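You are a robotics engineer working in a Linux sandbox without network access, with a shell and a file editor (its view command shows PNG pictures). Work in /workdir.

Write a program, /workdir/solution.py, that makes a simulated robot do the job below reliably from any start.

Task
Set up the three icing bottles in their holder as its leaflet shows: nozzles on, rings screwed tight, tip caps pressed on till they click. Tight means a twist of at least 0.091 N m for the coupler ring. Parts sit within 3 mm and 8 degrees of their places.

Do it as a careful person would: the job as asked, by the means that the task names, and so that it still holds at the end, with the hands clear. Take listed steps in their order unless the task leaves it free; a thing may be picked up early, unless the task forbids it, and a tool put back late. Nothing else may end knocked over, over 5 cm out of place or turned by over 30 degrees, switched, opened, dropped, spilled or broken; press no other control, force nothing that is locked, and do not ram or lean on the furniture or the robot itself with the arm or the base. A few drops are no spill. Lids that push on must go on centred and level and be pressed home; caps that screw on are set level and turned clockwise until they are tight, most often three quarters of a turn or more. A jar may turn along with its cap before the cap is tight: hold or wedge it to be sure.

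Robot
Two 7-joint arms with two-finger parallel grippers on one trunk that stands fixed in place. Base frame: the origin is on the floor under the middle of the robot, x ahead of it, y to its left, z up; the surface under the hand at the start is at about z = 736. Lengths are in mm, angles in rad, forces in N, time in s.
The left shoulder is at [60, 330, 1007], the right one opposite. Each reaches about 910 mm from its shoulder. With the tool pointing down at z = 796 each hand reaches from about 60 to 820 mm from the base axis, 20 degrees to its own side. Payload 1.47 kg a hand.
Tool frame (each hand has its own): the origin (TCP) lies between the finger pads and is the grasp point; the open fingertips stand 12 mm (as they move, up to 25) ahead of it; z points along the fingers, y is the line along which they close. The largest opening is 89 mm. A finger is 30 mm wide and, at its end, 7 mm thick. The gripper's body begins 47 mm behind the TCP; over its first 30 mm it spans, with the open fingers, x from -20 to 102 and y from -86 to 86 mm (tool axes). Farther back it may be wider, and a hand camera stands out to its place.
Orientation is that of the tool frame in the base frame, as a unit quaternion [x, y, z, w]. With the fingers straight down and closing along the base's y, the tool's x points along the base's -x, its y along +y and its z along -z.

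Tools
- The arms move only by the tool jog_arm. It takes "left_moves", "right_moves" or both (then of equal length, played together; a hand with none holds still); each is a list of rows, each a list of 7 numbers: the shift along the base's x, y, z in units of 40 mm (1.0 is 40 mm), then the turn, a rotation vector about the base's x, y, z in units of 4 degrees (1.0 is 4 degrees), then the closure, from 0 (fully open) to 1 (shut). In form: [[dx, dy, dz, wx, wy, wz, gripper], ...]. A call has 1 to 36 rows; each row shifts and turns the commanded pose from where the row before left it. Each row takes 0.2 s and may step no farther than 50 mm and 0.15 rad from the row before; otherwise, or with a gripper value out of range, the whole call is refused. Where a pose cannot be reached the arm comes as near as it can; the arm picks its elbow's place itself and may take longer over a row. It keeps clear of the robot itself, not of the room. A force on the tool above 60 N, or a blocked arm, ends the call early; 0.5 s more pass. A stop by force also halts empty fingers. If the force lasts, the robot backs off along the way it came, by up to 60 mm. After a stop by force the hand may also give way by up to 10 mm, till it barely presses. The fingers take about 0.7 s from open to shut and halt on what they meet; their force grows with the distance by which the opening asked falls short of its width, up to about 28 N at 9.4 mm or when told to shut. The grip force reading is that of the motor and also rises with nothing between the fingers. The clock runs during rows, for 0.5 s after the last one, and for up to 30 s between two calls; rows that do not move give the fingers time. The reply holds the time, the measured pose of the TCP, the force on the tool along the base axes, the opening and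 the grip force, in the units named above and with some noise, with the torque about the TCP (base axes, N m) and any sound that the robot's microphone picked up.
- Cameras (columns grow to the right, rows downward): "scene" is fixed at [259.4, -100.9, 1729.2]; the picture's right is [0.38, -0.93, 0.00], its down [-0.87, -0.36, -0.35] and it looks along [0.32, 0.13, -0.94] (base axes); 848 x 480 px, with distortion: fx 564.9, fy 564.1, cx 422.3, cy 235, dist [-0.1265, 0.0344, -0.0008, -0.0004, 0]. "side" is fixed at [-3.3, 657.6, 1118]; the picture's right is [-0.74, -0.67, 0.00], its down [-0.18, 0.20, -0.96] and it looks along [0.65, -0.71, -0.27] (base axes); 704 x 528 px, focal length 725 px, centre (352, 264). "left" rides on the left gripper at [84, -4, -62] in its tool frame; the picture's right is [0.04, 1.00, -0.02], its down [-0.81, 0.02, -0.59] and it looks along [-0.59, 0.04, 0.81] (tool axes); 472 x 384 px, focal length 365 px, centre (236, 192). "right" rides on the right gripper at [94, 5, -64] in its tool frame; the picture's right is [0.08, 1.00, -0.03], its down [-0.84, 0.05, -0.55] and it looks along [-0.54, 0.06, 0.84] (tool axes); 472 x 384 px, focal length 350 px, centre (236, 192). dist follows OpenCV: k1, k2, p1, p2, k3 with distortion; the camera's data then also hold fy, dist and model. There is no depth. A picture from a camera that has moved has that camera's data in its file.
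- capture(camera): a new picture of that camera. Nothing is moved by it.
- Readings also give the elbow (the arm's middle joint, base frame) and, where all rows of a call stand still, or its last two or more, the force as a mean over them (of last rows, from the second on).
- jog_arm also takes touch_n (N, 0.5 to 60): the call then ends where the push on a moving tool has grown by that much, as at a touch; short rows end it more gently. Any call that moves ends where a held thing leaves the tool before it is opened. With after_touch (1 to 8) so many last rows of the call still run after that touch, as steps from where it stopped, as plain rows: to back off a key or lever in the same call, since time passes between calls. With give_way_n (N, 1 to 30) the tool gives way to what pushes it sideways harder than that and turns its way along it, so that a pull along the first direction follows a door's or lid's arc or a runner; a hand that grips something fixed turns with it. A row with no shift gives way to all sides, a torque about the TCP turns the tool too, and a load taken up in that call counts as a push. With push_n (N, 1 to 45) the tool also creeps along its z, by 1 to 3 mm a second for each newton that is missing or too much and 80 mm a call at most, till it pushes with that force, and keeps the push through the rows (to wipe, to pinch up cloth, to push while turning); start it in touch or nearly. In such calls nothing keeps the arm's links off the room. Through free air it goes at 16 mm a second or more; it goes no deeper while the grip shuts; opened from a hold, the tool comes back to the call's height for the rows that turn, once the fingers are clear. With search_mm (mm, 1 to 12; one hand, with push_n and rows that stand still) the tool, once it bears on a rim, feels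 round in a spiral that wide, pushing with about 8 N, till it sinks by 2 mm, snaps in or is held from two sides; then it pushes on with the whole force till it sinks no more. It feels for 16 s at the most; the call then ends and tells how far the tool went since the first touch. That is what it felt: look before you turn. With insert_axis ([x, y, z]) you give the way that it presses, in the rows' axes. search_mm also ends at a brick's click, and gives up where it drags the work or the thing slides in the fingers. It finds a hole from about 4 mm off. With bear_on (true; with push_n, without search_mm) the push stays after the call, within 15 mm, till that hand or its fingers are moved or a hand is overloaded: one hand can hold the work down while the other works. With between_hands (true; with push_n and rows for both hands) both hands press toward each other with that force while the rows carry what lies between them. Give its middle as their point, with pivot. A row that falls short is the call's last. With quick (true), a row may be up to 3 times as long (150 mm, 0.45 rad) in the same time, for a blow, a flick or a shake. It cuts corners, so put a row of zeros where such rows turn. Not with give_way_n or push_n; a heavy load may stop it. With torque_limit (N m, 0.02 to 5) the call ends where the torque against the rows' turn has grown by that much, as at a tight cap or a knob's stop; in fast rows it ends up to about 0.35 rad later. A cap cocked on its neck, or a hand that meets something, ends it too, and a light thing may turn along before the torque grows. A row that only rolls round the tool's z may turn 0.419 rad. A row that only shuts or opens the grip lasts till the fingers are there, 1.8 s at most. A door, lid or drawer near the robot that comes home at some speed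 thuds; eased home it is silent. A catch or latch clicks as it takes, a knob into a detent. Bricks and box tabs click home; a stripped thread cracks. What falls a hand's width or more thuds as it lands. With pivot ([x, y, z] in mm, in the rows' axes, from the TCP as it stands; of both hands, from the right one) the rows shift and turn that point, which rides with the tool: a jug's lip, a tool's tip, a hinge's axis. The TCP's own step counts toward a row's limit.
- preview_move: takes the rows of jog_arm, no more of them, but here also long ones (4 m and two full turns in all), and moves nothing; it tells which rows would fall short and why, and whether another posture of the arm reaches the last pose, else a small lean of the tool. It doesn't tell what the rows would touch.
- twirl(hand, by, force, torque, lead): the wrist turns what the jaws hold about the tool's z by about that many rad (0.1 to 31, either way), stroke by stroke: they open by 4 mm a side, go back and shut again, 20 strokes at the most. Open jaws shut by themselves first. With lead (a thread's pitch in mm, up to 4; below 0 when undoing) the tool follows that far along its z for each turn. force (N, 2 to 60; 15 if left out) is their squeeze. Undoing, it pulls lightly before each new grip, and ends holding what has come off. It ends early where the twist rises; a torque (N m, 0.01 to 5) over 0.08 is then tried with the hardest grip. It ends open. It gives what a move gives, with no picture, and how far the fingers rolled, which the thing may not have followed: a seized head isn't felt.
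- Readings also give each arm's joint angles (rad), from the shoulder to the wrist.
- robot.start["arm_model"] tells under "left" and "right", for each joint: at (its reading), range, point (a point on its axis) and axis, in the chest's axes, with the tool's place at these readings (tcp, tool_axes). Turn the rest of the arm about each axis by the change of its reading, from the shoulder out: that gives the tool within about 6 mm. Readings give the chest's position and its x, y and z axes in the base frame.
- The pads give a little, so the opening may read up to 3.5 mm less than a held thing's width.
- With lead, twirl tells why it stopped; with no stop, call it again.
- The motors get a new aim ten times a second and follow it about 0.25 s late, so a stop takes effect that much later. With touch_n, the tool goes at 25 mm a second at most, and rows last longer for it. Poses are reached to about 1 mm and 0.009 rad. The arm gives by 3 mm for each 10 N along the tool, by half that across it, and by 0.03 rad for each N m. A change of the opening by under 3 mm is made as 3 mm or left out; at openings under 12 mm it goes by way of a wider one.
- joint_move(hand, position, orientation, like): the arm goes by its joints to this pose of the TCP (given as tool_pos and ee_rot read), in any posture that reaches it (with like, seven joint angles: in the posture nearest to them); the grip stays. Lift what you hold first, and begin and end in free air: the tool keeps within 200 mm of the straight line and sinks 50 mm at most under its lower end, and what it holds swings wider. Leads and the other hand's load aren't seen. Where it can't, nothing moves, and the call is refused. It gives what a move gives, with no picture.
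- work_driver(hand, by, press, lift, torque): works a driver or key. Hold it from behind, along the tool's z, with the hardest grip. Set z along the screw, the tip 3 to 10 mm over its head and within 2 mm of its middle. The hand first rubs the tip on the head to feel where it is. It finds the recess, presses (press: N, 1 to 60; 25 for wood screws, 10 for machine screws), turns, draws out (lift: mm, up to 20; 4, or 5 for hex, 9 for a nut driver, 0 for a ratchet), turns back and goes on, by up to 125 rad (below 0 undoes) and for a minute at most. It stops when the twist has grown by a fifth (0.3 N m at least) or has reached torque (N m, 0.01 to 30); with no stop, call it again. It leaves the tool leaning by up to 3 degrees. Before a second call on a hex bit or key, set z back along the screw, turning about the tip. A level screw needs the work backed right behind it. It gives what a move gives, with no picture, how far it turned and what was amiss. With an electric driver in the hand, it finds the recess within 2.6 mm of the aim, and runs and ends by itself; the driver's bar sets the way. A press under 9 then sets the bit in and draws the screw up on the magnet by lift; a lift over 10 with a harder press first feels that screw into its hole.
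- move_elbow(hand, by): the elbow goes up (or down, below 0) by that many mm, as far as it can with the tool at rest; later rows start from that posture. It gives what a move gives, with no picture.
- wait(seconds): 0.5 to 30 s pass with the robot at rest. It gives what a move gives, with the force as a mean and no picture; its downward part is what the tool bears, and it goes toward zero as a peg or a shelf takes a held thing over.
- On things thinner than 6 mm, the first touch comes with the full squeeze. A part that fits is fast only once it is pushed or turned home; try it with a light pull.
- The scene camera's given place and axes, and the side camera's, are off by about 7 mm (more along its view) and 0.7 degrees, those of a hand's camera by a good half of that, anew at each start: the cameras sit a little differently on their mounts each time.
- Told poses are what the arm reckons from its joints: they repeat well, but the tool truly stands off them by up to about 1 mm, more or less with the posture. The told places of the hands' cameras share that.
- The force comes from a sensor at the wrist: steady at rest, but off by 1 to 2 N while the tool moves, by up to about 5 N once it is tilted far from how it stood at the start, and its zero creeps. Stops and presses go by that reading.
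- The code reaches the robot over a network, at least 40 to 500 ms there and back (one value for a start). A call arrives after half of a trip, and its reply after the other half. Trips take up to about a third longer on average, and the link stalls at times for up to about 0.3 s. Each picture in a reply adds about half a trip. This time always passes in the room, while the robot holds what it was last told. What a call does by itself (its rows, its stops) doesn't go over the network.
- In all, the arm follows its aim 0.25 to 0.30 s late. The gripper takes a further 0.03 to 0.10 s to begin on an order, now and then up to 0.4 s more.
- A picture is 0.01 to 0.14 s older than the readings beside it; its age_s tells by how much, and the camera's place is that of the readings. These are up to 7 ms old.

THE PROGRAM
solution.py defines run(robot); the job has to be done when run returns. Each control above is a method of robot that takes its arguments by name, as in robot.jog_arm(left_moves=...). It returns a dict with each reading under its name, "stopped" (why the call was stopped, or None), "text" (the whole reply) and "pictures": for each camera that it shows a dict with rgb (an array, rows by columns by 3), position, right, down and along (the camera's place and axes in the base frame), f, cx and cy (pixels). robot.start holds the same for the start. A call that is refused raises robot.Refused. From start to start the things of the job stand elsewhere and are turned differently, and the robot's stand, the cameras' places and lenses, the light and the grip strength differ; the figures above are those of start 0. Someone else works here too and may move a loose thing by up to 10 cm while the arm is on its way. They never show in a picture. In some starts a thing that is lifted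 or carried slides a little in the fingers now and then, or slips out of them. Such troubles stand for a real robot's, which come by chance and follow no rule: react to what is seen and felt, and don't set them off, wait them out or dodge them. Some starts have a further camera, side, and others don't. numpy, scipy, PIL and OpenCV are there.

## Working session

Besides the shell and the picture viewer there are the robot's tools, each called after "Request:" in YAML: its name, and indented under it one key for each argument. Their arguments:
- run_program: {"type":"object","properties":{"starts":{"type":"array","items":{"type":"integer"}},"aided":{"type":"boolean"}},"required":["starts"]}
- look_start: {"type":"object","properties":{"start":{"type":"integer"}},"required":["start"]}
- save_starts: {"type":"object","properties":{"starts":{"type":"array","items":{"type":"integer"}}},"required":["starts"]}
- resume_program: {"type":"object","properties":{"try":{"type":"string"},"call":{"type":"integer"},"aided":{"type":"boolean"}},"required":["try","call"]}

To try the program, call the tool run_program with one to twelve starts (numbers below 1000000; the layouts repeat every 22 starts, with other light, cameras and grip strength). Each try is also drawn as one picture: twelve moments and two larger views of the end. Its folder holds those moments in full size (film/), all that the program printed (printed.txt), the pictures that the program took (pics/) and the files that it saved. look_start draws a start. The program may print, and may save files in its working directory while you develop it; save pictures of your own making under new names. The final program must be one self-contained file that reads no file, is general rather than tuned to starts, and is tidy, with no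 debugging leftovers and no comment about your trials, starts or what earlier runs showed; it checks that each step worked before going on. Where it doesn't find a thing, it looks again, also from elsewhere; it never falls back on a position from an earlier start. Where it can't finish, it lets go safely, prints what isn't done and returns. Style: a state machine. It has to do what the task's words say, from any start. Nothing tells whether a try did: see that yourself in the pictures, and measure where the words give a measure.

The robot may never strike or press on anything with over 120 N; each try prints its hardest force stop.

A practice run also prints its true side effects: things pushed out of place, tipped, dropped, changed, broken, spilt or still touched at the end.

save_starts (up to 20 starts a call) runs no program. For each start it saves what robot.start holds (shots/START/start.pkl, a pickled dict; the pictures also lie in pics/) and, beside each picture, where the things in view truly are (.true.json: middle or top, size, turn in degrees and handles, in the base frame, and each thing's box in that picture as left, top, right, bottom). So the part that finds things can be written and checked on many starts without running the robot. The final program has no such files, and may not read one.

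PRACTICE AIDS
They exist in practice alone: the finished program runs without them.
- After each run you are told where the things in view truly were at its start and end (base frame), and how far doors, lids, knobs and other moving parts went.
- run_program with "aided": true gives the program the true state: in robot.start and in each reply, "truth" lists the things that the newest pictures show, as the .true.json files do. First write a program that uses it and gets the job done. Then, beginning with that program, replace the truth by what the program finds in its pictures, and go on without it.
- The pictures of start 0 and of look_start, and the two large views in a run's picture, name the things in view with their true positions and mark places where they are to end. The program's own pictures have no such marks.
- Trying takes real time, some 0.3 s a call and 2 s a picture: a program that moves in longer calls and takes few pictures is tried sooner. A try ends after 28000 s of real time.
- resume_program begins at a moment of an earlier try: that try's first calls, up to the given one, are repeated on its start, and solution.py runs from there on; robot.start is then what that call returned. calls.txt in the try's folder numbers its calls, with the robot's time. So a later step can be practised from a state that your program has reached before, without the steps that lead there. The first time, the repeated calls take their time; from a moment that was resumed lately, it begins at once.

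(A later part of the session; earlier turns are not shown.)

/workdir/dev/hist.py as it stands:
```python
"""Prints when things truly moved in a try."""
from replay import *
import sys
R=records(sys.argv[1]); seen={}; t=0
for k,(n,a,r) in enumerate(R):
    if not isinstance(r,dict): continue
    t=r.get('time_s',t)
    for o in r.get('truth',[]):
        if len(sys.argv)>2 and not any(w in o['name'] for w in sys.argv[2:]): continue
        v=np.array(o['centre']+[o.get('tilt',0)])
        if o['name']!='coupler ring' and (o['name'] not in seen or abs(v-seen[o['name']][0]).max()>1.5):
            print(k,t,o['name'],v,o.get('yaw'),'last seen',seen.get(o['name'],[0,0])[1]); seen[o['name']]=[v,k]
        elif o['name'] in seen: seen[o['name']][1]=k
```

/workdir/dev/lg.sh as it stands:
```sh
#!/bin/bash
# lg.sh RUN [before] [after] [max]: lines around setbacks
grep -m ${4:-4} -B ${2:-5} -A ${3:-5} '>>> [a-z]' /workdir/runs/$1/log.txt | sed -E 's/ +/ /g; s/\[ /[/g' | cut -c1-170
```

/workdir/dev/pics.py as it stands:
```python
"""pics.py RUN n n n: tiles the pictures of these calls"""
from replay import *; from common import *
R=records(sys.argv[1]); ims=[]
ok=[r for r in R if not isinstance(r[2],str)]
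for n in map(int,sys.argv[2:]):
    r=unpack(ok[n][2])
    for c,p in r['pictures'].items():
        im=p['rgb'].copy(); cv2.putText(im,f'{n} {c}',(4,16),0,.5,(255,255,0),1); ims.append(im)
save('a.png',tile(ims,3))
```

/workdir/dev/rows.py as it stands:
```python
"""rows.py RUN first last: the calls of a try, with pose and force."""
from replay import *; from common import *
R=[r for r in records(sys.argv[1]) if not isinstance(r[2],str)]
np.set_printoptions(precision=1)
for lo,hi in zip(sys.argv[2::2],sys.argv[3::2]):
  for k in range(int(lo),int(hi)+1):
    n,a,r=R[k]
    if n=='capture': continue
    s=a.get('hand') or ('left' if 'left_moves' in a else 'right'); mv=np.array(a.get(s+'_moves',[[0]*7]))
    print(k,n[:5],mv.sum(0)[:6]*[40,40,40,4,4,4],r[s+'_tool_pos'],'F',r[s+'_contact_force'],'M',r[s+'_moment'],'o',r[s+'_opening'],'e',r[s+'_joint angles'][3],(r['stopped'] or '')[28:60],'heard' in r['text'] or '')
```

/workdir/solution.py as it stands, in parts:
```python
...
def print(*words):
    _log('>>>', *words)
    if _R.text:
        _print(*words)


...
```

Request:
run_program:
  starts: [7,12,13,14,16,17,20,33]
  aided: true

```text
start 7: the program ran to its end; ended at 750 s after 412 calls; force stops 0; side effects: none; picture: runs/017_start7/film.png
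truly, at the start (base frame, mm): bottle holder middle [634.0, 88.0, 755.0], turned -88.0 degrees; blue icing bottle middle [701.0, 292.0, 796.0], turned -33.0 degrees; star nozzle middle [764.0, -164.0, 763.0], turned 25.0 degrees; green icing bottle middle [452.0, 325.0, 789.0], turned -18.0 degrees; writing nozzle middle [767.0, -209.0, 763.0], turned 124.0 degrees; pink icing bottle middle [673.0, 464.0, 789.0], turned -33.0 degrees; leaf nozzle middle [799.0, -68.0, 755.0], turned -2.0 degrees; coupler ring middle [706.0, -93.0, 746.0], turned -158.0 degrees; blue tip cap middle [646.0, -100.0, 748.0], turned 92.0 degrees; coupler ring middle [712.0, -213.0, 755.0], turned 168.0 degrees; green tip cap middle [734.0, -277.0, 756.0], turned -98.0 degrees; coupler ring middle [829.0, -265.0, 755.0], turned -166.0 degrees; pink tip cap middle [722.0, -304.0, 756.0], turned 95.0 degrees; nozzle board middle [734.0, -217.0, 743.0], turned -77.0 degrees; tea towel middle [676.0, -523.0, 759.0], its own corners [[805.0, -483.0, 740.0], [725.0, -450.0, 740.0], [560.0, -603.0, 740.0], [648.0, -546.0, 766.0]], 21% lying open
truly, at the end (base frame, mm): bottle holder middle [634.0, 88.0, 755.0], turned -89.0 degrees; blue icing bottle middle [640.0, 169.0, 796.0], turned -89.0 degrees; star nozzle middle [640.0, 169.0, 853.0], turned 71.0 degrees; green icing bottle middle [641.0, 88.0, 796.0], turned -2.0 degrees; writing nozzle middle [640.0, 88.0, 853.0], turned 142.0 degrees; pink icing bottle middle [642.0, 8.0, 796.0], turned 179.0 degrees; leaf nozzle middle [642.0, 8.0, 853.0], turned 4.0 degrees; coupler ring middle [641.0, 88.0, 834.0], turned -106.0 degrees; blue tip cap middle [640.0, 169.0, 864.0], turned 85.0 degrees; coupler ring middle [640.0, 169.0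, 834.0], turned -46.0 degrees; green tip cap middle [640.0, 88.0, 864.0], turned -79.0 degrees; coupler ring middle [642.0, 8.0, 834.0], turned -67.0 degrees; pink tip cap middle [642.0, 8.0, 864.0], turned 113.0 degrees; pink t-shirt middle [400.0, 615.0, 771.0], its own corners (two of the hem, then the upper outer ends) [[476.0, 637.0, 740.0], [408.0, 613.0, 740.0], [330.0, 700.0, 740.0], [470.0, 552.0, 740.0]], the middle of its top edge [313.0, 619.0, 744.0], 20% lying open
Done: the three bottles stand in the holder with their nozzles, tight rings and clicked caps.

start 12: the program ran to its end; ended at 2496 s after 1252 calls; force stops 0; side effects: none; picture: runs/017_start12/film.png
truly, at the start (base frame, mm): bottle holder middle [638.0, 25.0, 758.0], turned -163.0 degrees; blue icing bottle middle [784.0, 230.0, 801.0], turned -50.0 degrees; star nozzle middle [700.0, -142.0, 757.0], turned -99.0 degrees; green icing bottle middle [703.0, 355.0, 801.0], turned 171.0 degrees; writing nozzle middle [683.0, -209.0, 765.0], turned -8.0 degrees; pink icing bottle middle [835.0, 328.0, 801.0], turned -155.0 degrees; leaf nozzle middle [563.0, -301.0, 765.0], turned 116.0 degrees; coupler ring middle [566.0, -337.0, 756.0], turned 84.0 degrees; blue tip cap middle [727.0, -362.0, 750.0], turned -51.0 degrees; coupler ring middle [719.0, -240.0, 756.0], turned 173.0 degrees; green tip cap middle [781.0, -174.0, 750.0], turned -160.0 degrees; coupler ring middle [671.0, -278.0, 756.0], turned 75.0 degrees; pink tip cap middle [731.0, -296.0, 758.0], turned 18.0 degrees; nozzle board middle [643.0, -257.0, 745.0], turned -85.0 degrees; tea towel middle [478.0, -533.0, 761.0], its own corners [[613.0, -540.0, 742.0], [550.0, -481.0, 742.0],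 [341.0, -566.0, 742.0], [444.0, -543.0, 768.0]], 21% lying open; bottle board middle [722.0, 296.0, 745.0], turned -111.0 degrees
truly, at the end (base frame, mm): bottle holder middle [638.0, 25.0, 758.0], turned -163.0 degrees; blue icing bottle middle [719.0, 43.0, 800.0], turned 15.0 degrees; star nozzle middle [719.0, 43.0, 858.0], turned -144.0 degrees; green icing bottle middle [640.0, 19.0, 800.0], turned 104.0 degrees; writing nozzle middle [505.0, 144.0, 757.0], turned 27.0 degrees; pink icing bottle middle [562.0, -5.0, 800.0], turned 104.0 degrees; leaf nozzle middle [561.0, -5.0, 858.0], turned -138.0 degrees; coupler ring middle [562.0, -5.0, 839.0], turned -18.0 degrees; blue tip cap middle [719.0, 43.0, 870.0], turned 25.0 degrees; coupler ring middle [719.0, 43.0, 839.0], turned 84.0 degrees; green tip cap middle [505.0, 145.0, 769.0], turned -160.0 degrees; coupler ring middle [640.0, 19.0, 839.0], turned 5.0 degrees; pink tip cap middle [731.0, -296.0, 758.0], turned 18.0 degrees; tea towel middle [478.0, -533.0, 761.0], its own corners [[613.0, -540.0, 742.0], [550.0, -481.0, 742.0], [341.0, -566.0, 742.0], [444.0, -543.0, 768.0]], 21% lying open
put_on: stopped in row 1 (left hand): the held thing left the tool; the commanded pose is now the measured one
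put_on: the white ring did not go into its seat (+7 mm)
put_on: the white ring did not go into its seat (+7 mm)
put_on: the white ring did not go into its seat (+8 mm)
put_on: the green cap did not go into its seat (-13 mm)
put_on: the green cap did not go into its seat (-12 mm)
study: the green cap is not where it seemed to be
study: the green cap is not where it seemed to be
study: the green cap is not where it seemed to be
study: the green cap is not where it seemed to be
study: the green cap is not where it seemed to be
study: the green cap is not where it seemed to be
study: the green cap is not where it seemed to be
study: the green cap is not where it seemed to be
study: the green cap is not where it seemed to be
study: the green cap is not where it seemed to be
study: the green cap is not where it seemed to be
study: the green cap is not where it seemed to be
study: the green cap is not where it seemed to be
study: the green cap is not where it seemed to be
study: the green cap is not where it seemed to be
study: the green cap is not where it seemed to be
study: the green cap is not where it seemed to be
study: the green cap is not where it seemed to be
study: the green cap is not where it seemed to be
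study: the green cap is not where it seemed to be
study: the green cap is not where it seemed to be
study: the green cap is not where it seemed to be
study: the green cap is not where it seemed to be
study: the green cap is not where it seemed to be
Not done: the green bottle has no cap; the pink bottle has no cap.

start 13: the program ran to its end; ended at 704 s after 422 calls; force stops 0; side effects: none; picture: runs/017_start13/film.png
truly, at the start (base frame, mm): bottle holder middle [651.0, -8.0, 767.0], turned -5.0 degrees; pink icing bottle middle [768.0, 308.0, 810.0], turned 123.0 degrees; star nozzle middle [627.0, -172.0, 774.0], turned 48.0 degrees; green icing bottle middle [646.0, 187.0, 810.0], turned 49.0 degrees; writing nozzle middle [754.0, -177.0, 774.0], turned 48.0 degrees; blue icing bottle middle [663.0, 321.0, 810.0], turned -144.0 degrees; leaf nozzle middle [741.0, -347.0, 774.0], turned 118.0 degrees; coupler ring middle [677.0, -203.0, 765.0], turned 34.0 degrees; pink tip cap middle [702.0, -286.0, 767.0], turned -148.0 degrees; coupler ring middle [644.0, -248.0, 765.0], turned 41.0 degrees; green tip cap middle [758.0, -232.0, 767.0], turned 115.0 degrees; coupler ring middle [627.0, -309.0, 765.0], turned -28.0 degrees; blue tip cap middle [598.0, -238.0, 767.0], turned -168.0 degrees; tea towel middle [478.0, -550.0, 769.0], its own corners [[612.0, -560.0, 750.0], [551.0, -500.0, 750.0], [341.0, -580.0, 750.0], [444.0, -560.0, 777.0]], 21% lying open; nozzle board middle [657.0, -255.0, 753.0], turned -97.0 degrees; bottle board middle [764.0, 263.0, 753.0], turned -92.0 degrees
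truly, at the end (base frame, mm): bottle holder middle [652.0, -8.0, 767.0], turned -5.0 degrees; pink icing bottle middle [568.0, 7.0, 810.0], turned 84.0 degrees; star nozzle middle [568.0, 6.0, 870.0], turned 54.0 degrees; green icing bottle middle [653.0, 0.0, 810.0], turned -96.0 degrees; writing nozzle middle [654.0, 0.0, 870.0], turned 71.0 degrees; blue icing bottle middle [738.0, -8.0, 810.0], turned 175.0 degrees; leaf nozzle middle [738.0, -8.0, 870.0], turned 147.0 degrees; coupler ring middle [738.0, -8.0, 850.0], turned 115.0 degrees; pink tip cap middle [568.0, 6.0, 882.0], turned -119.0 degrees; coupler ring middle [653.0, 0.0, 850.0], turned 145.0 degrees; green tip cap middle [654.0, 0.0, 882.0], turned 139.0 degrees; coupler ring middle [568.0, 7.0, 850.0], turned 87.0 degrees; blue tip cap middle [738.0, -8.0, 882.0], turned 171.0 degrees; tea towel middle [478.0, -550.0, 769.0], its own corners [[612.0, -560.0, 750.0], [551.0, -500.0, 750.0], [341.0, -580.0, 750.0], [444.0, -560.0, 777.0]], 21% lying open
Done: the three bottles stand in the holder with their nozzles, tight rings and clicked caps.

start 14: the program ran to its end; ended at 731 s after 406 calls; force stops 0; side effects: none; picture: runs/017_start14/film.png
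truly, at the start (base frame, mm): bottle holder middle [620.0, -50.0, 751.0], turned 166.0 degrees; pink icing bottle middle [776.0, 305.0, 795.0], turned 126.0 degrees; star nozzle middle [714.0, -232.0, 758.0], turned 144.0 degrees; blue icing bottle middle [758.0, 204.0, 795.0], turned 42.0 degrees; writing nozzle middle [713.0, -391.0, 750.0], turned -20.0 degrees; green icing bottle middle [556.0, 275.0, 787.0], turned -99.0 degrees; leaf nozzle middle [734.0, -195.0, 758.0], turned 33.0 degrees; coupler ring middle [676.0, -160.0, 749.0], turned 122.0 degrees; pink tip cap middle [579.0, -258.0, 750.0], turned 77.0 degrees; coupler ring middle [637.0, -215.0, 749.0], turned -95.0 degrees; blue tip cap middle [707.0, -282.0, 750.0], turned 160.0 degrees; coupler ring middle [660.0, -269.0, 749.0], turned 39.0 degrees; green tip cap middle [595.0, -174.0, 750.0], turned -140.0 degrees; nozzle board middle [669.0, -229.0, 737.0], turned -105.0 degrees
truly, at the end (base frame, mm): bottle holder middle [620.0, -49.0, 751.0], turned 165.0 degrees; pink icing bottle middle [702.0, -79.0, 795.0], turned 163.0 degrees; star nozzle middle [703.0, -79.0, 857.0], turned 111.0 degrees; blue icing bottle middle [619.0, -55.0, 795.0], turned 73.0 degrees; writing nozzle middle [619.0, -55.0, 857.0], turned -1.0 degrees; green icing bottle middle [535.0, -32.0, 795.0], turned -105.0 degrees; leaf nozzle middle [536.0, -32.0, 857.0], turned 70.0 degrees; coupler ring middle [619.0, -56.0, 836.0], turned 82.0 degrees; pink tip cap middle [703.0, -79.0, 869.0], turned 97.0 degrees; coupler ring middle [535.0, -32.0, 836.0], turned -170.0 degrees; blue tip cap middle [619.0, -55.0, 869.0], turned -171.0 degrees; coupler ring middle [702.0, -79.0, 836.0], turned -39.0 degrees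; green tip cap middle [536.0, -32.0, 869.0], turned -120.0 degrees; tea towel middle [460.0, -574.0, 753.0], its own corners [[594.0, -582.0, 734.0], [532.0, -523.0, 734.0], [323.0, -607.0, 734.0], [426.0, -585.0, 760.0]], 21% lying open; pink t-shirt middle [607.0, 588.0, 764.0], its own corners (two of the hem, then the upper outer ends) [[686.0, 582.0, 734.0], [613.0, 584.0, 734.0], [572.0, 692.0, 734.0], [651.0, 504.0, 734.0]], the middle of its top edge [527.0, 622.0, 738.0], 20% lying open
Done: the three bottles stand in the holder with their nozzles, tight rings and clicked caps.

start 16: the program ran to its end; ended at 732 s after 433 calls; force stops 0; side effects: none; picture: runs/017_start16/film.png
truly, at the start (base frame, mm): bottle holder middle [508.0, 15.0, 747.0], turned 156.0 degrees; green icing bottle middle [437.0, 311.0, 781.0], turned -128.0 degrees; star nozzle middle [563.0, -377.0, 754.0], turned -146.0 degrees; blue icing bottle middle [588.0, 230.0, 789.0], turned 34.0 degrees; writing nozzle middle [679.0, -368.0, 754.0], turned 148.0 degrees; pink icing bottle middle [450.0, 186.0, 789.0], turned -23.0 degrees; leaf nozzle middle [545.0, -242.0, 754.0], turned -160.0 degrees; coupler ring middle [694.0, -213.0, 746.0], turned 30.0 degrees; green tip cap middle [535.0, -326.0, 747.0], turned -171.0 degrees; coupler ring middle [648.0, -280.0, 746.0], turned 91.0 degrees; blue tip cap middle [520.0, -187.0, 747.0], turned 61.0 degrees; coupler ring middle [663.0, -334.0, 746.0], turned -14.0 degrees; pink tip cap middle [508.0, -264.0, 747.0], turned -16.0 degrees; nozzle board middle [601.0, -293.0, 734.0], turned -94.0 degrees; tea towel middle [453.0, -594.0, 751.0], its own corners [[587.0, -582.0, 731.0], [517.0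, -532.0, 731.0], [322.0, -645.0, 731.0], [421.0, -609.0, 758.0]], 21% lying open; bottle board middle [578.0, 222.0, 734.0], turned -105.0 degrees
truly, at the end (base frame, mm): bottle holder middle [506.0, 16.0, 747.0], turned 155.0 degrees; green icing bottle middle [578.0, -24.0, 789.0], turned -116.0 degrees; star nozzle middle [577.0, -23.0, 847.0], turned -128.0 degrees; blue icing bottle middle [503.0, 10.0, 789.0], turned -117.0 degrees; writing nozzle middle [503.0, 11.0, 847.0], turned -132.0 degrees; pink icing bottle middle [429.0, 44.0, 789.0], turned -26.0 degrees; leaf nozzle middle [429.0, 44.0, 847.0], turned -124.0 degrees; coupler ring middle [429.0, 44.0, 827.0], turned -46.0 degrees; green tip cap middle [577.0, -23.0, 858.0], turned -143.0 degrees; coupler ring middle [578.0, -24.0, 827.0], turned 2.0 degrees; blue tip cap middle [503.0, 11.0, 858.0], turned 74.0 degrees; coupler ring middle [503.0, 10.0, 827.0], turned -102.0 degrees; pink tip cap middle [429.0, 44.0, 858.0], turned 21.0 degrees; pink t-shirt middle [436.0, 578.0, 762.0], its own corners (two of the hem, then the upper outer ends) [[515.0, 583.0, 732.0], [443.0, 574.0, 732.0], [387.0, 676.0, 731.0], [491.0, 501.0, 731.0]], the middle of its top edge [352.0, 601.0, 735.0], 20% lying open; tea towel middle [453.0, -594.0, 751.0], its own corners [[587.0, -582.0, 731.0], [517.0, -532.0, 731.0], [322.0, -645.0, 731.0], [421.0, -609.0, 758.0]], 21% lying open; nozzle board middle [601.0, -293.0, 734.0], turned -94.0 degrees
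take: the blue bottle did not come up
Done: the three bottles stand in the holder with their nozzles, tight rings and clicked caps.

start 17: the program ran to its end; ended at 785 s after 436 calls; force stops 0; side effects: none; picture: runs/017_start17/film.png
truly, at the start (base frame, mm): bottle holder middle [638.0, 140.0, 757.0], turned -142.0 degrees; pink icing bottle middle [597.0, 357.0, 798.0], turned 147.0 degrees; star nozzle middle [650.0, -22.0, 756.0], turned -9.0 degrees; green icing bottle middle [634.0, 419.0, 798.0], turned 40.0 degrees; writing nozzle middle [608.0, -173.0, 764.0], turned -53.0 degrees; blue icing bottle middle [539.0, 426.0, 798.0], turned -136.0 degrees; leaf nozzle middle [749.0, -191.0, 756.0], turned -71.0 degrees; coupler ring middle [590.0, -81.0, 756.0], turned 73.0 degrees; pink tip cap middle [584.0, -218.0, 757.0], turned 87.0 degrees; coupler ring middle [694.0, -137.0, 756.0], turned -11.0 degrees; green tip cap middle [641.0, -108.0, 757.0], turned 169.0 degrees; coupler ring middle [651.0, -212.0, 756.0], turned -26.0 degrees; blue tip cap middle [696.0, -23.0, 749.0], turned -40.0 degrees; nozzle board middle [638.0, -163.0, 745.0], turned -96.0 degrees; bottle board middle [624.0, 414.0, 745.0], turned -85.0 degrees
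truly, at the end (base frame, mm): bottle holder middle [637.0, 140.0, 757.0], turned -143.0 degrees; pink icing bottle middle [704.0, 182.0, 797.0], turned -145.0 degrees; star nozzle middle [704.0, 182.0, 853.0], turned -8.0 degrees; green icing bottle middle [641.0, 134.0, 797.0], turned -55.0 degrees; writing nozzle middle [641.0, 134.0, 853.0], turned -42.0 degrees; blue icing bottle middle [579.0, 86.0, 797.0], turned -145.0 degrees; leaf nozzle middle [578.0, 86.0, 853.0], turned -33.0 degrees; coupler ring middle [579.0, 86.0, 835.0], turned -58.0 degrees; pink tip cap middle [704.0, 182.0, 864.0], turned 109.0 degrees; coupler ring middle [641.0, 134.0, 835.0], turned -121.0 degrees; green tip cap middle [641.0, 134.0, 864.0], turned -156.0 degrees; coupler ring middle [704.0, 182.0, 835.0], turned -145.0 degrees; blue tip cap middle [578.0, 86.0, 864.0], turned -28.0 degrees; tea towel middle [502.0, -444.0, 761.0], its own corners [[636.0, -430.0, 741.0], [565.0, -382.0, 741.0], [373.0, -498.0, 741.0], [470.0, -460.0, 768.0]], 21% lying open; bottle board middle [624.0, 414.0, 745.0], turned -85.0 degrees; pink t-shirt middle [463.0, 727.0, 772.0], its own corners (two of the hem, then the upper outer ends) [[542.0, 733.0, 742.0], [471.0, 724.0, 742.0], [412.0, 825.0, 742.0], [520.0, 651.0, 742.0]], the middle of its top edge [379.0, 748.0, 745.0], 20% lying open
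take: the gold nozzle is not where it was
Done: the three bottles stand in the holder with their nozzles, tight rings and clicked caps.

start 20: the program ran to its end; ended at 795 s after 491 calls; force stops 0; side effects: none; picture: runs/017_start20/film.png
truly, at the start (base frame, mm): bottle holder middle [644.0, -53.0, 762.0], turned 6.0 degrees; blue icing bottle middle [595.0, 259.0, 806.0], turned -114.0 degrees; star nozzle middle [735.0, -373.0, 769.0], turned 22.0 degrees; green icing bottle middle [713.0, 223.0, 806.0], turned 108.0 degrees; writing nozzle middle [749.0, -243.0, 769.0], turned 149.0 degrees; pink icing bottle middle [758.0, 156.0, 806.0], turned -70.0 degrees; leaf nozzle middle [688.0, -361.0, 769.0], turned 159.0 degrees; coupler ring middle [575.0, -283.0, 760.0], turned -130.0 degrees; blue tip cap middle [727.0, -326.0, 762.0], turned 41.0 degrees; coupler ring middle [664.0, -264.0, 760.0], turned -20.0 degrees; green tip cap middle [607.0, -173.0, 762.0], turned 92.0 degrees; coupler ring middle [644.0, -327.0, 760.0], turned -8.0 degrees; pink tip cap middle [614.0, -256.0, 762.0], turned 109.0 degrees; nozzle board middle [664.0, -276.0, 748.0], turned -106.0 degrees; tea towel middle [532.0, -601.0, 764.0], its own corners [[666.0, -593.0, 745.0], [597.0, -542.0, 745.0], [400.0, -649.0, 745.0], [499.0, -615.0, 772.0]], 21% lying open
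truly, at the end (base frame, mm): bottle holder middle [644.0, -55.0, 762.0], turned 5.0 degrees; blue icing bottle middle [556.0, -55.0, 807.0], turned -88.0 degrees; star nozzle middle [555.0, -55.0, 869.0], turned 61.0 degrees; green icing bottle middle [643.0, -47.0, 807.0], turned -177.0 degrees; writing nozzle middle [643.0, -48.0, 869.0], turned 122.0 degrees; pink icing bottle middle [730.0, -40.0, 807.0], turned -85.0 degrees; leaf nozzle middle [730.0, -40.0, 869.0], turned -146.0 degrees; coupler ring middle [643.0, -47.0, 848.0], turned 174.0 degrees; blue tip cap middle [555.0, -55.0, 881.0], turned 66.0 degrees; coupler ring middle [556.0, -55.0, 848.0], turned -113.0 degrees; green tip cap middle [643.0, -48.0, 881.0], turned 144.0 degrees; coupler ring middle [730.0, -40.0, 848.0], turned -85.0 degrees; pink tip cap middle [730.0, -40.0, 881.0], turned 161.0 degrees; pink t-shirt middle [547.0, 571.0, 776.0], its own corners (two of the hem, then the upper outer ends) [[626.0, 573.0, 745.0], [554.0, 567.0, 745.0], [500.0, 670.0, 745.0], [600.0, 492.0, 745.0]], the middle of its top edge [463.0, 596.0, 749.0], 20% lying open; tea towel middle [532.0, -601.0, 764.0], its own corners [[666.0, -593.0, 745.0], [597.0, -542.0, 745.0], [400.0, -649.0, 745.0], [499.0, -615.0, 772.0]], 21% lying open
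take: the black nozzle is not where it was
put_on: the black nozzle did not go into its seat (+3 mm)
put_on: the silver nozzle did not go into its seat (+4 mm)
put_on: the white ring did not go into its seat (+10 mm)
Done: the three bottles stand in the holder with their nozzles, tight rings and clicked caps.

start 33: the program ran to its end; ended at 1191 s after 631 calls; force stops 0; side effects: none; picture: runs/017_start33/film.png
truly, at the start (base frame, mm): bottle holder middle [605.0, 76.0, 749.0], turned -9.0 degrees; blue icing bottle middle [617.0, 472.0, 781.0], turned -112.0 degrees; star nozzle middle [706.0, -232.0, 740.0], turned 88.0 degrees; green icing bottle middle [476.0, 321.0, 781.0], turned -160.0 degrees; writing nozzle middle [480.0, -117.0, 748.0], turned -105.0 degrees; pink icing bottle middle [792.0, 416.0, 753.0], turned -99.0 degrees; leaf nozzle middle [693.0, -84.0, 756.0], turned 96.0 degrees; coupler ring middle [506.0, -301.0, 741.0], turned -104.0 degrees; blue tip cap middle [630.0, -226.0, 750.0], turned 170.0 degrees; coupler ring middle [608.0, -134.0, 748.0], turned -97.0 degrees; green tip cap middle [521.0, -201.0, 750.0], turned 130.0 degrees; coupler ring middle [576.0, -218.0, 748.0], turned -147.0 degrees; pink tip cap middle [638.0, -274.0, 742.0], turned 58.0 degrees; nozzle board middle [597.0, -164.0, 737.0], turned -93.0 degrees; bottle board middle [623.0, 333.0, 738.0], turned -79.0 degrees; tea towel middle [441.0, -472.0, 754.0], its own corners [[575.0, -467.0, 734.0], [508.0, -414.0, 734.0], [308.0, -517.0, 734.0], [408.0, -486.0, 761.0]], 21% lying open
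truly, at the end (base frame, mm): bottle holder middle [605.0, 76.0, 749.0], turned -9.0 degrees; blue icing bottle middle [530.0, 95.0, 789.0], turned -101.0 degrees; star nozzle middle [530.0, 94.0, 843.0], turned 113.0 degrees; green icing bottle middle [606.0, 83.0, 789.0], turned 171.0 degrees; writing nozzle middle [480.0, -117.0, 748.0], turned -105.0 degrees; pink icing bottle middle [682.0, 70.0, 789.0], turned -11.0 degrees; leaf nozzle middle [682.0, 69.0, 843.0], turned 103.0 degrees; coupler ring middle [506.0, -301.0, 741.0], turned -104.0 degrees; blue tip cap middle [530.0, 94.0, 854.0], turned -153.0 degrees; coupler ring middle [530.0, 95.0, 825.0], turned 90.0 degrees; green tip cap middle [520.0, -201.0, 750.0], turned 130.0 degrees; coupler ring middle [682.0, 70.0, 825.0], turned 39.0 degrees; pink tip cap middle [682.0, 69.0, 854.0], turned 169.0 degrees; tea towel middle [441.0, -472.0, 754.0], its own corners [[575.0, -467.0, 734.0], [508.0, -414.0, 734.0], [308.0, -517.0, 734.0], [408.0, -486.0, 761.0]], 21% lying open; pink t-shirt middle [478.0, 699.0, 765.0], its own corners (two of the hem, then the upper outer ends) [[557.0, 700.0, 735.0], [485.0, 695.0, 735.0], [433.0, 799.0, 735.0], [529.0, 620.0, 735.0]], the middle of its top edge [395.0, 726.0, 738.0], 20% lying open; bottle board middle [623.0, 333.0, 738.0], turned -79.0 degrees
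search: the silver nozzle was not found
Not done: the green bottle has no nozzle.
```

```bash
cd /workdir/dev; ./lg.sh 017_start12 4 9 1; awk '/did not go into/{f=1} f{print}' ../runs/017_start12/log.txt | grep -v "touch\|stereo\|turn" | head -48 | sed -E 's/ +/ /g; s/\[ /[/g' | cut -c1-130
```

```text
[243 #116] track green bottle 0.96 by [-0.1 0. 0. -0. 0. 0.3] err [-0.3 -0.1 -1.3] tilt 0/0
[249 #118] track green bottle 0.89 by [-0.1 -0.3 -0. 0. 0. 0. ] err [-0.4 -0.3 -1.3] tilt 0/0
[256 #122] PUT_ON
[257 #123] ! jog_arm stopped in row 1 (left hand): the held thing left the tool; the commanded pose is now the measured one
[257 #123] >>> put_on: stopped in row 1 (left hand): the held thing left the tool; the commanded pose is now the measured one
[257 #123] RECOVER
[258 #124] PUT_ASIDE
[258 #125] load 0.22 by [31.8 -0.1 9.9 -0.2 16.6 -0. ] err [14.3 0.6 -10.9] tilt 17/5 open 23.1
[268 #129] touch 4 left [-0.1 0.7 -54.3] F [0.2 -0.5 0.2]
[273 #132] SEARCH
[286 #140] stereo [436. -112. 755.1]
[286 #140] found green bottle 0.85 err [-0.8 0.9 -0.3] tilt 0/0 
[286 #140] TAKE green bottle right lean 0 cost 2 socket 1 
[291 #144] track green bottle 0.94 by [-0.1 -0.4 0. -0. 0. -0. ] err [-0.8 0.5 -0.3] tilt 0/0
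[594 #308] >>> put_on: the white ring did not go into its seat (+7 mm)
[594 #308] RECOVER
[595 #309] PUT_ON
[598 #312] load 0.81 by [-0.1 -0.2 0. -0. -0.2 -0. ] err [-0.9 0. -0.3] tilt 0/0 open 31.3
[598 #312] track base 0.76 by [0.1 0.8 -0. 0. 0. 0.2] err [-1.3 0.5 -0.9] tilt 0/0
[601 #314] load 0.88 by [0.2 0.1 -0. 0. 0.2 -0. ] err [-1.6 0.4 -0.6] tilt 0/0 open 31.3
[601 #314] track base 0.82 by [0. -0.2 -0. 0. 0. -0.1] err [-1.2 0.2 -0.9] tilt 0/0
[610 #318] CHECK
[610 #319] track white ring 0.69 by [0.8 -0.3 -0.1 0.4 0.1 -0. ] err [-0.4 0.9 0.4] tilt 0/0
[610 #319] SCREW
[618 #322] track base 0.84 by [0.9 0.1 0. 0. 0. 0.2] err [-0.4 1.3 -0.9] tilt 0/0
[658 #334] CHECK
[658 #335] track white ring 0.66 by [-1.2 -0.6 0.1 0.1 -0.3 -0. ] err [-1.6 -0.3 -1. ] tilt 0/0
[658 #335] TAKE white ring right lean 0 cost 4 socket 1 
[663 #338] track white ring 0.96 by [0.5 -0.3 -0. 0. -0. 0. ] err [-0.5 0.9 0.4] tilt 0/0
[668 #340] track white ring 0.91 by [0.2 -0.5 -0.1 0. 0. 0. ] err [-0.3 0.5 0.3] tilt 0/0
[674 #344] PUT_ON
[680 #348] load 0.75 by [0.7 0.1 -0. 0.1 0. 0. ] err [0.7 0.9 0.4] tilt 0/0 open 30.9
[680 #348] track base 0.91 by [0.1 0.6 -0. 0. 0. 0.6] err [-1. 0.2 -0.9] tilt 0/0
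[683 #350] load 0.84 by [0.1 0.2 -0. 0.1 0.1 0. ] err [-0.3 -0. 0.1] tilt 0/0 open 30.9
[683 #350] track base 0.85 by [0.2 0.1 0. 0. 0. 0.7] err [-0.8 0.3 -0.9] tilt 0/0
[713 #368] >>> put_on: the white ring did not go into its seat (+7 mm)
[713 #368] RECOVER
[714 #369] PUT_ON
[717 #372] load 0.62 by [0. -0.1 -0. 0.1 0.2 0. ] err [-0.3 0.6 -0.4] tilt 0/1 open 30.9
[717 #372] track base 0.64 by [0.2 0. 0. 0. 0. -0.1] err [-0.7 0.3 -0.9] tilt 0/0
[720 #374] load 0.89 by [-0. -0.1 -0. 0. 0.1 0. ] err [0.4 0.7 -0.5] tilt 0/1 open 30.9
[720 #374] track base 0.68 by [0.2 -0. 0. 0. 0. 0. ] err [-0.5 0.3 -0.9] tilt 0/0
[749 #392] >>> put_on: the white ring did not go into its seat (+8 mm)
[749 #392] RECOVER
[751 #393] PUT_ASIDE
[751 #394] load 0.72 by [-0. 0.3 0.7 0.1 0.2 0. ] err [-0.3 0.1 -0.8] tilt 0/0 open 30.3
[764 #400] SEARCH
[785 #411] found white ring 0.80 err [-0. 0.5 -0.9] tilt 0/0 
[785 #411] TAKE white ring left lean 0 cost 0 socket 1 
[792 #415] track white ring 0.82 by [-0.6 -0.4 0.1 0. -0. -0. ] err [-0.7 0.1 -0.8] tilt 0/0
[796 #417] track white ring 0.60 by [-0.3 -0. 0. 0. 0. -0. ] err [-0.9 0.1 -0.8] tilt 0/0
[802 #421] PUT_ON
[808 #425] load 0.38 by [-0.4 -0.2 -0. -0.2 0.1 0. ] err [-0.5 0.8 -1.2] tilt 0/1 open 30.9
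[808 #425] track base 0.63 by [0.1 0.4 0. 0. 0. 0.2] err [-0.3 0.7 -0.9] tilt 0/0
[811 #427] load 0.76 by [0.2 0.5 0. 0. -0. 0. ] err [-1. -0.1 -1.6] tilt 0/1 open 30.9
[811 #427] track base 0.70 by [-0. -0.4 0. 0. 0. 0.1] err [-0.4 0.3 -0.9] tilt 0/0
[820 #431] CHECK
[820 #432] track white ring 0.77 by [1.1 -0.7 -0.1 -0. -0.1 0. ] err [-0.3 -0.4 0.4] tilt 0/0
[820 #432] SCREW
[827 #435] track base 0.64 by [0.5 -0.3 0. 0. 0. -0.3] err [-0.9 -0.1 -0.9] tilt 0/0
[866 #447] CHECK
[866 #448] track white ring 0.57 by [0.1 0.5 0. -0.3 -0.1 -0. ] err [0.1 0.5 -1. ] tilt 0/0
```

```bash
cd /workdir/dev; python3 hist.py 017_start12 writing | head -20; python3 rows.py 017_start12 351 367 375 379| cut -c1-120; python3 pics.py 017_start12 348 350 372 374 394 425
```

```text
0 0.0 writing nozzle [ 683. -209.  765.    0.] -8.0 last seen 0
191 375.3 writing nozzle [ 683. -210.  810.    0.] -9.0 last seen 190
192 377.1 writing nozzle [ 683. -210.  889.    0.] -9.0 last seen 191
193 378.8 writing nozzle [641.  19. 916.   1.] 20.0 last seen 192
194 380.1 writing nozzle [641.  17. 915.   1.] 20.0 last seen 193
196 382.8 writing nozzle [639.  17. 876.   0.] 20.0 last seen 195
198 386.5 writing nozzle [640.  19. 858.   0.] 20.0 last seen 197
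355 693.7 writing nozzle [639.  17. 858.   0.] 17.0 last seen 354
357 696.5 writing nozzle [640.  19. 858.   0.] 17.0 last seen 356
359 699.6 writing nozzle [638.  18. 858.   0.] 17.0 last seen 358
361 702.5 writing nozzle [641.  18. 858.   0.] 18.0 last seen 360
362 703.6 writing nozzle [640.  18. 862.   0.] 18.0 last seen 361
363 705.4 writing nozzle [638.  22. 859.   0.] 18.0 last seen 362
364 706.5 writing nozzle [639.  19. 858.   0.] 20.0 last seen 363
365 708.6 writing nozzle [638.  17. 859.   1.] 18.0 last seen 364
367 711.5 writing nozzle [641.  18. 858.   0.] 18.0 last seen 366
368 712.6 writing nozzle [641.  18. 862.   1.] 18.0 last seen 367
369 714.0 writing nozzle [641.  18. 905.   2.] 18.0 last seen 368
370 715.9 writing nozzle [638.  17. 937.   4.] 54.0 last seen 369
372 717.2 writing nozzle [639.  18. 936.   6.] 54.0 last seen 371
351 jog_a [  0.4   0.4 -57.7  -0.2  -0.1   0.6] [638.7, 18.4, 868.1] F [0.0, 0.6, 0.7] M [-0.07, -0.03, -0.01] o 30.9 e 
352 jog_a [0. 0. 4. 0. 0. 0.] [638.6, 18.5, 873.1] F [0.1, 0.4, 0.4] M [-0.05, 0.0, -0.02] o 30.9 e 1.094  
353 jog_a [ -1.5   0.6 -20.6   0.2   0.3   0.1] [637.3, 18.8, 870.6] F [0.2, 0.6, 0.9] M [-0.08, -0.04, -0.01] o 30.9 e 
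354 jog_a [0. 0. 4. 0. 0. 0.] [637.4, 19.0, 874.8] F [-0.2, 0.4, 0.6] M [-0.06, -0.05, -0.02] o 30.9 e 1.101  
355 jog_a [  1.   -2.8 -22.3  -0.2  -0.1   0.1] [638.0, 16.2, 870.5] F [0.0, 0.5, 0.9] M [-0.1, -0.02, -0.02] o 30.9 e 1
356 jog_a [0. 0. 4. 0. 0. 0.] [637.7, 16.3, 874.3] F [0.0, 0.7, 0.4] M [-0.09, -0.02, -0.01] o 30.9 e 1.1  
357 jog_a [  1.8   3.5 -21.8   0.1  -0.2   0.1] [640.0, 20.0, 870.0] F [0.2, 0.2, 0.5] M [-0.07, 0.03, -0.02] o 30.9 e 1
358 jog_a [0. 0. 4. 0. 0. 0.] [639.5, 20.0, 874.8] F [0.2, 0.6, 0.3] M [-0.07, 0.01, -0.01] o 30.9 e 1.073  
359 jog_a [ -3.7  -2.4 -22.3   0.1   0.    0.1] [636.3, 17.6, 871.4] F [0.1, 0.6, 0.3] M [-0.07, -0.03, -0.01] o 30.9 e 
360 jog_a [0. 0. 4. 0. 0. 0.] [636.4, 17.6, 876.0] F [0.1, 0.8, 0.6] M [-0.12, -0.02, -0.01] o 30.9 e 1.108  
361 jog_a [  4.   -1.  -23.5   0.1   0.    0.1] [640.4, 15.9, 871.6] F [-0.1, 0.8, 0.8] M [-0.1, -0.05, -0.01] o 30.9 e 
362 jog_a [0. 0. 4. 0. 0. 0.] [639.5, 17.1, 875.7] F [0.1, 0.8, 0.5] M [-0.11, -0.01, 0.0] o 30.9 e 1.089  
363 jog_a [ -2.    3.7 -23.2   0.1   0.1  -0.2] [637.9, 20.0, 872.4] F [0.4, 0.5, 0.9] M [-0.12, -0.01, 0.0] o 30.9 e 1.
364 jog_a [0. 0. 4. 0. 0. 0.] [637.9, 19.9, 876.6] F [0.2, 0.6, 0.4] M [-0.09, 0.01, -0.01] o 30.9 e 1.087  
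365 jog_a [ -1.1  -4.5 -24.1   0.1   0.1  -0.2] [636.9, 16.2, 870.5] F [0.4, 1.3, 1.7] M [-0.13, -0.03, -0.01] o 30.9 e 
366 jog_a [0. 0. 4. 0. 0. 0.] [636.5, 15.9, 874.3] F [0.3, 0.7, 0.5] M [-0.1, 0.0, -0.01] o 30.9 e 1.119  
367 jog_a [  4.6   3.2 -21.8  -0.3  -0.2  -0.1] [641.9, 18.8, 871.6] F [0.5, 0.7, 0.8] M [-0.09, 0.05, -0.01] o 30.9 e 1
375 jog_a [  0.2   0.7 -58.1  -0.4   0.2   0. ] [640.0, 18.1, 880.5] F [0.4, 0.2, 1.2] M [-0.07, 0.08, -0.01] o 30.9 e 1
376 jog_a [0. 0. 4. 0. 0. 0.] [639.3, 17.8, 884.1] F [0.2, 0.6, 0.5] M [-0.08, 0.0, -0.01] o 30.9 e 1.061  
377 jog_a [ -1.3   0.8 -31.6   0.3  -0.    0. ] [638.6, 19.2, 880.0] F [0.2, 0.6, 0.7] M [-0.08, 0.0, -0.01] o 30.9 e 1.
378 jog_a [0. 0. 4. 0. 0. 0.] [637.9, 18.6, 884.5] F [0.2, 0.5, 0.3] M [-0.07, 0.0, 0.0] o 30.9 e 1.072  
379 jog_a [  1.4  -2.9 -32.    0.3  -0.    0. ] [639.8, 16.0, 879.0] F [0.4, 0.8, 0.0] M [-0.12, 0.03, 0.0] o 30.9 e 1.0
```

View /workdir/view/a.png

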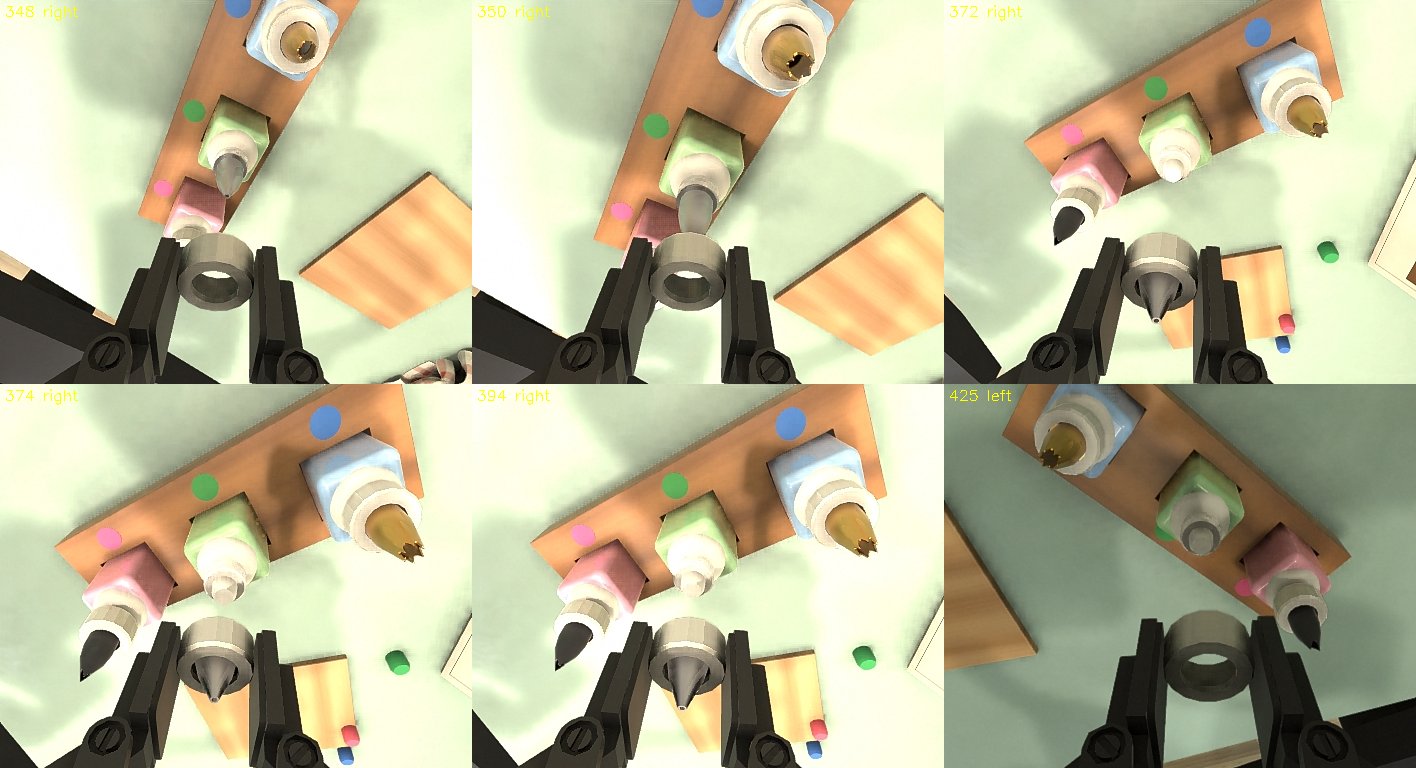

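```bash
cd /workdir/dev; cat > e6.py <<'E'
import numpy as np
def run(robot):
    def show(tag, r):
        c = robot.capture(camera='right')
        print(tag, r['right_tool_pos'], r['right_contact_force'], r['right_moment'][2], (r['stopped'] or '')[:30], [(t['name'][:7], t['centre'], t['tilt']) for t in c['truth'] if abs(t['centre'][0] - 640) < 6 and abs(t['centre'][1] - 19) < 6 and t['centre'][2] > 830])
    jog = lambda rows, **k: robot.jog_arm(right_moves=rows, **k)
    show('start', jog([[0] * 6 + [1]]))
    for k in range(3):
        show('twist', jog([[0, 0, -0.5 / 40, 0, 0, s * 1.5, 1] for s in (1, 1, 1, -1, -1, -1)] + [[0] * 6 + [1]], touch_n=6))
    show('open', jog([[0] * 6 + [0.54]]))
E
cp e6.py ../solution.py
```

```text
(no output)
```

Request:
resume_program:
  try: "017_start12"
  call: 353
  aided: true

```text
start 12: the program ran to its end; ended at 703 s after 10 calls; force stops 0; side effects: the hand isn't clear of icing green ring; picture: runs/018_start12/film.png
truly, at the start (base frame, mm): bottle holder middle [638.0, 25.0, 758.0], turned -163.0 degrees; blue icing bottle middle [784.0, 230.0, 801.0], turned -50.0 degrees; star nozzle middle [700.0, -142.0, 757.0], turned -99.0 degrees; green icing bottle middle [703.0, 355.0, 801.0], turned 171.0 degrees; writing nozzle middle [683.0, -209.0, 765.0], turned -8.0 degrees; pink icing bottle middle [835.0, 328.0, 801.0], turned -155.0 degrees; leaf nozzle middle [563.0, -301.0, 765.0], turned 116.0 degrees; coupler ring middle [566.0, -337.0, 756.0], turned 84.0 degrees; blue tip cap middle [727.0, -362.0, 750.0], turned -51.0 degrees; coupler ring middle [719.0, -240.0, 756.0], turned 173.0 degrees; green tip cap middle [781.0, -174.0, 750.0], turned -160.0 degrees; coupler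 ring middle [671.0, -278.0, 756.0], turned 75.0 degrees; pink tip cap middle [731.0, -296.0, 758.0], turned 18.0 degrees; nozzle board middle [643.0, -257.0, 745.0], turned -85.0 degrees; tea towel middle [478.0, -533.0, 761.0], its own corners [[613.0, -540.0, 742.0], [550.0, -481.0, 742.0], [341.0, -566.0, 742.0], [444.0, -543.0, 768.0]], 21% lying open; bottle board middle [722.0, 296.0, 745.0], turned -111.0 degrees
truly, at the end (base frame, mm): bottle holder middle [636.0, 28.0, 758.0], turned -161.0 degrees; blue icing bottle middle [716.0, 48.0, 800.0], turned 17.0 degrees; star nozzle middle [716.0, 48.0, 858.0], turned -142.0 degrees; green icing bottle middle [638.0, 20.0, 800.0], turned 109.0 degrees; writing nozzle middle [639.0, 21.0, 858.0], turned 21.0 degrees; pink icing bottle middle [560.0, -5.0, 800.0], turned 106.0 degrees; leaf nozzle middle [560.0, -5.0, 858.0], turned -135.0 degrees; coupler ring middle [560.0, -5.0, 839.0], turned -16.0 degrees; blue tip cap middle [727.0, -362.0, 750.0], turned -51.0 degrees; coupler ring middle [716.0, 48.0, 839.0], turned 86.0 degrees; green tip cap middle [781.0, -174.0, 750.0], turned -160.0 degrees; coupler ring middle [638.0, 20.0, 843.0], turned 104.0 degrees; pink tip cap middle [731.0, -296.0, 758.0], turned 18.0 degrees; nozzle board middle [643.0, -257.0, 745.0], turned -85.0 degrees; bottle board middle [722.0, 296.0, 745.0], turned -111.0 degrees; bottle leaflet middle [962.0, -17.0, 873.0], turned -100.0 degrees
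start [637.3, 19.0, 870.7] [0.0, 0.4, 0.8] -0.02  [('writing', [639.0, 19.0, 858.0], 0), ('coupler', [638.0, 19.0, 850.0], 0)]
twist [636.7, 18.7, 868.0] [0.2, 0.6, 0.4] -0.01  [('writing', [637.0, 19.0, 859.0], 2), ('coupler', [637.0, 19.0, 847.0], 0)]
twist [637.1, 18.4, 863.9] [0.7, -0.3, 0.2] 0.0  [('writing', [638.0, 18.0, 859.0], 1), ('coupler', [638.0, 18.0, 843.0], 1)]
twist [637.1, 20.0, 863.4] [0.2, 1.1, 3.7] 0.0  [('writing', [639.0, 20.0, 858.0], 0), ('coupler', [638.0, 20.0, 843.0], 0)]
open [636.7, 19.0, 861.7] [0.0, 0.8, 0.9] -0.01  [('writing', [639.0, 21.0, 858.0], 0), ('coupler', [638.0, 20.0, 843.0], 0)]
```

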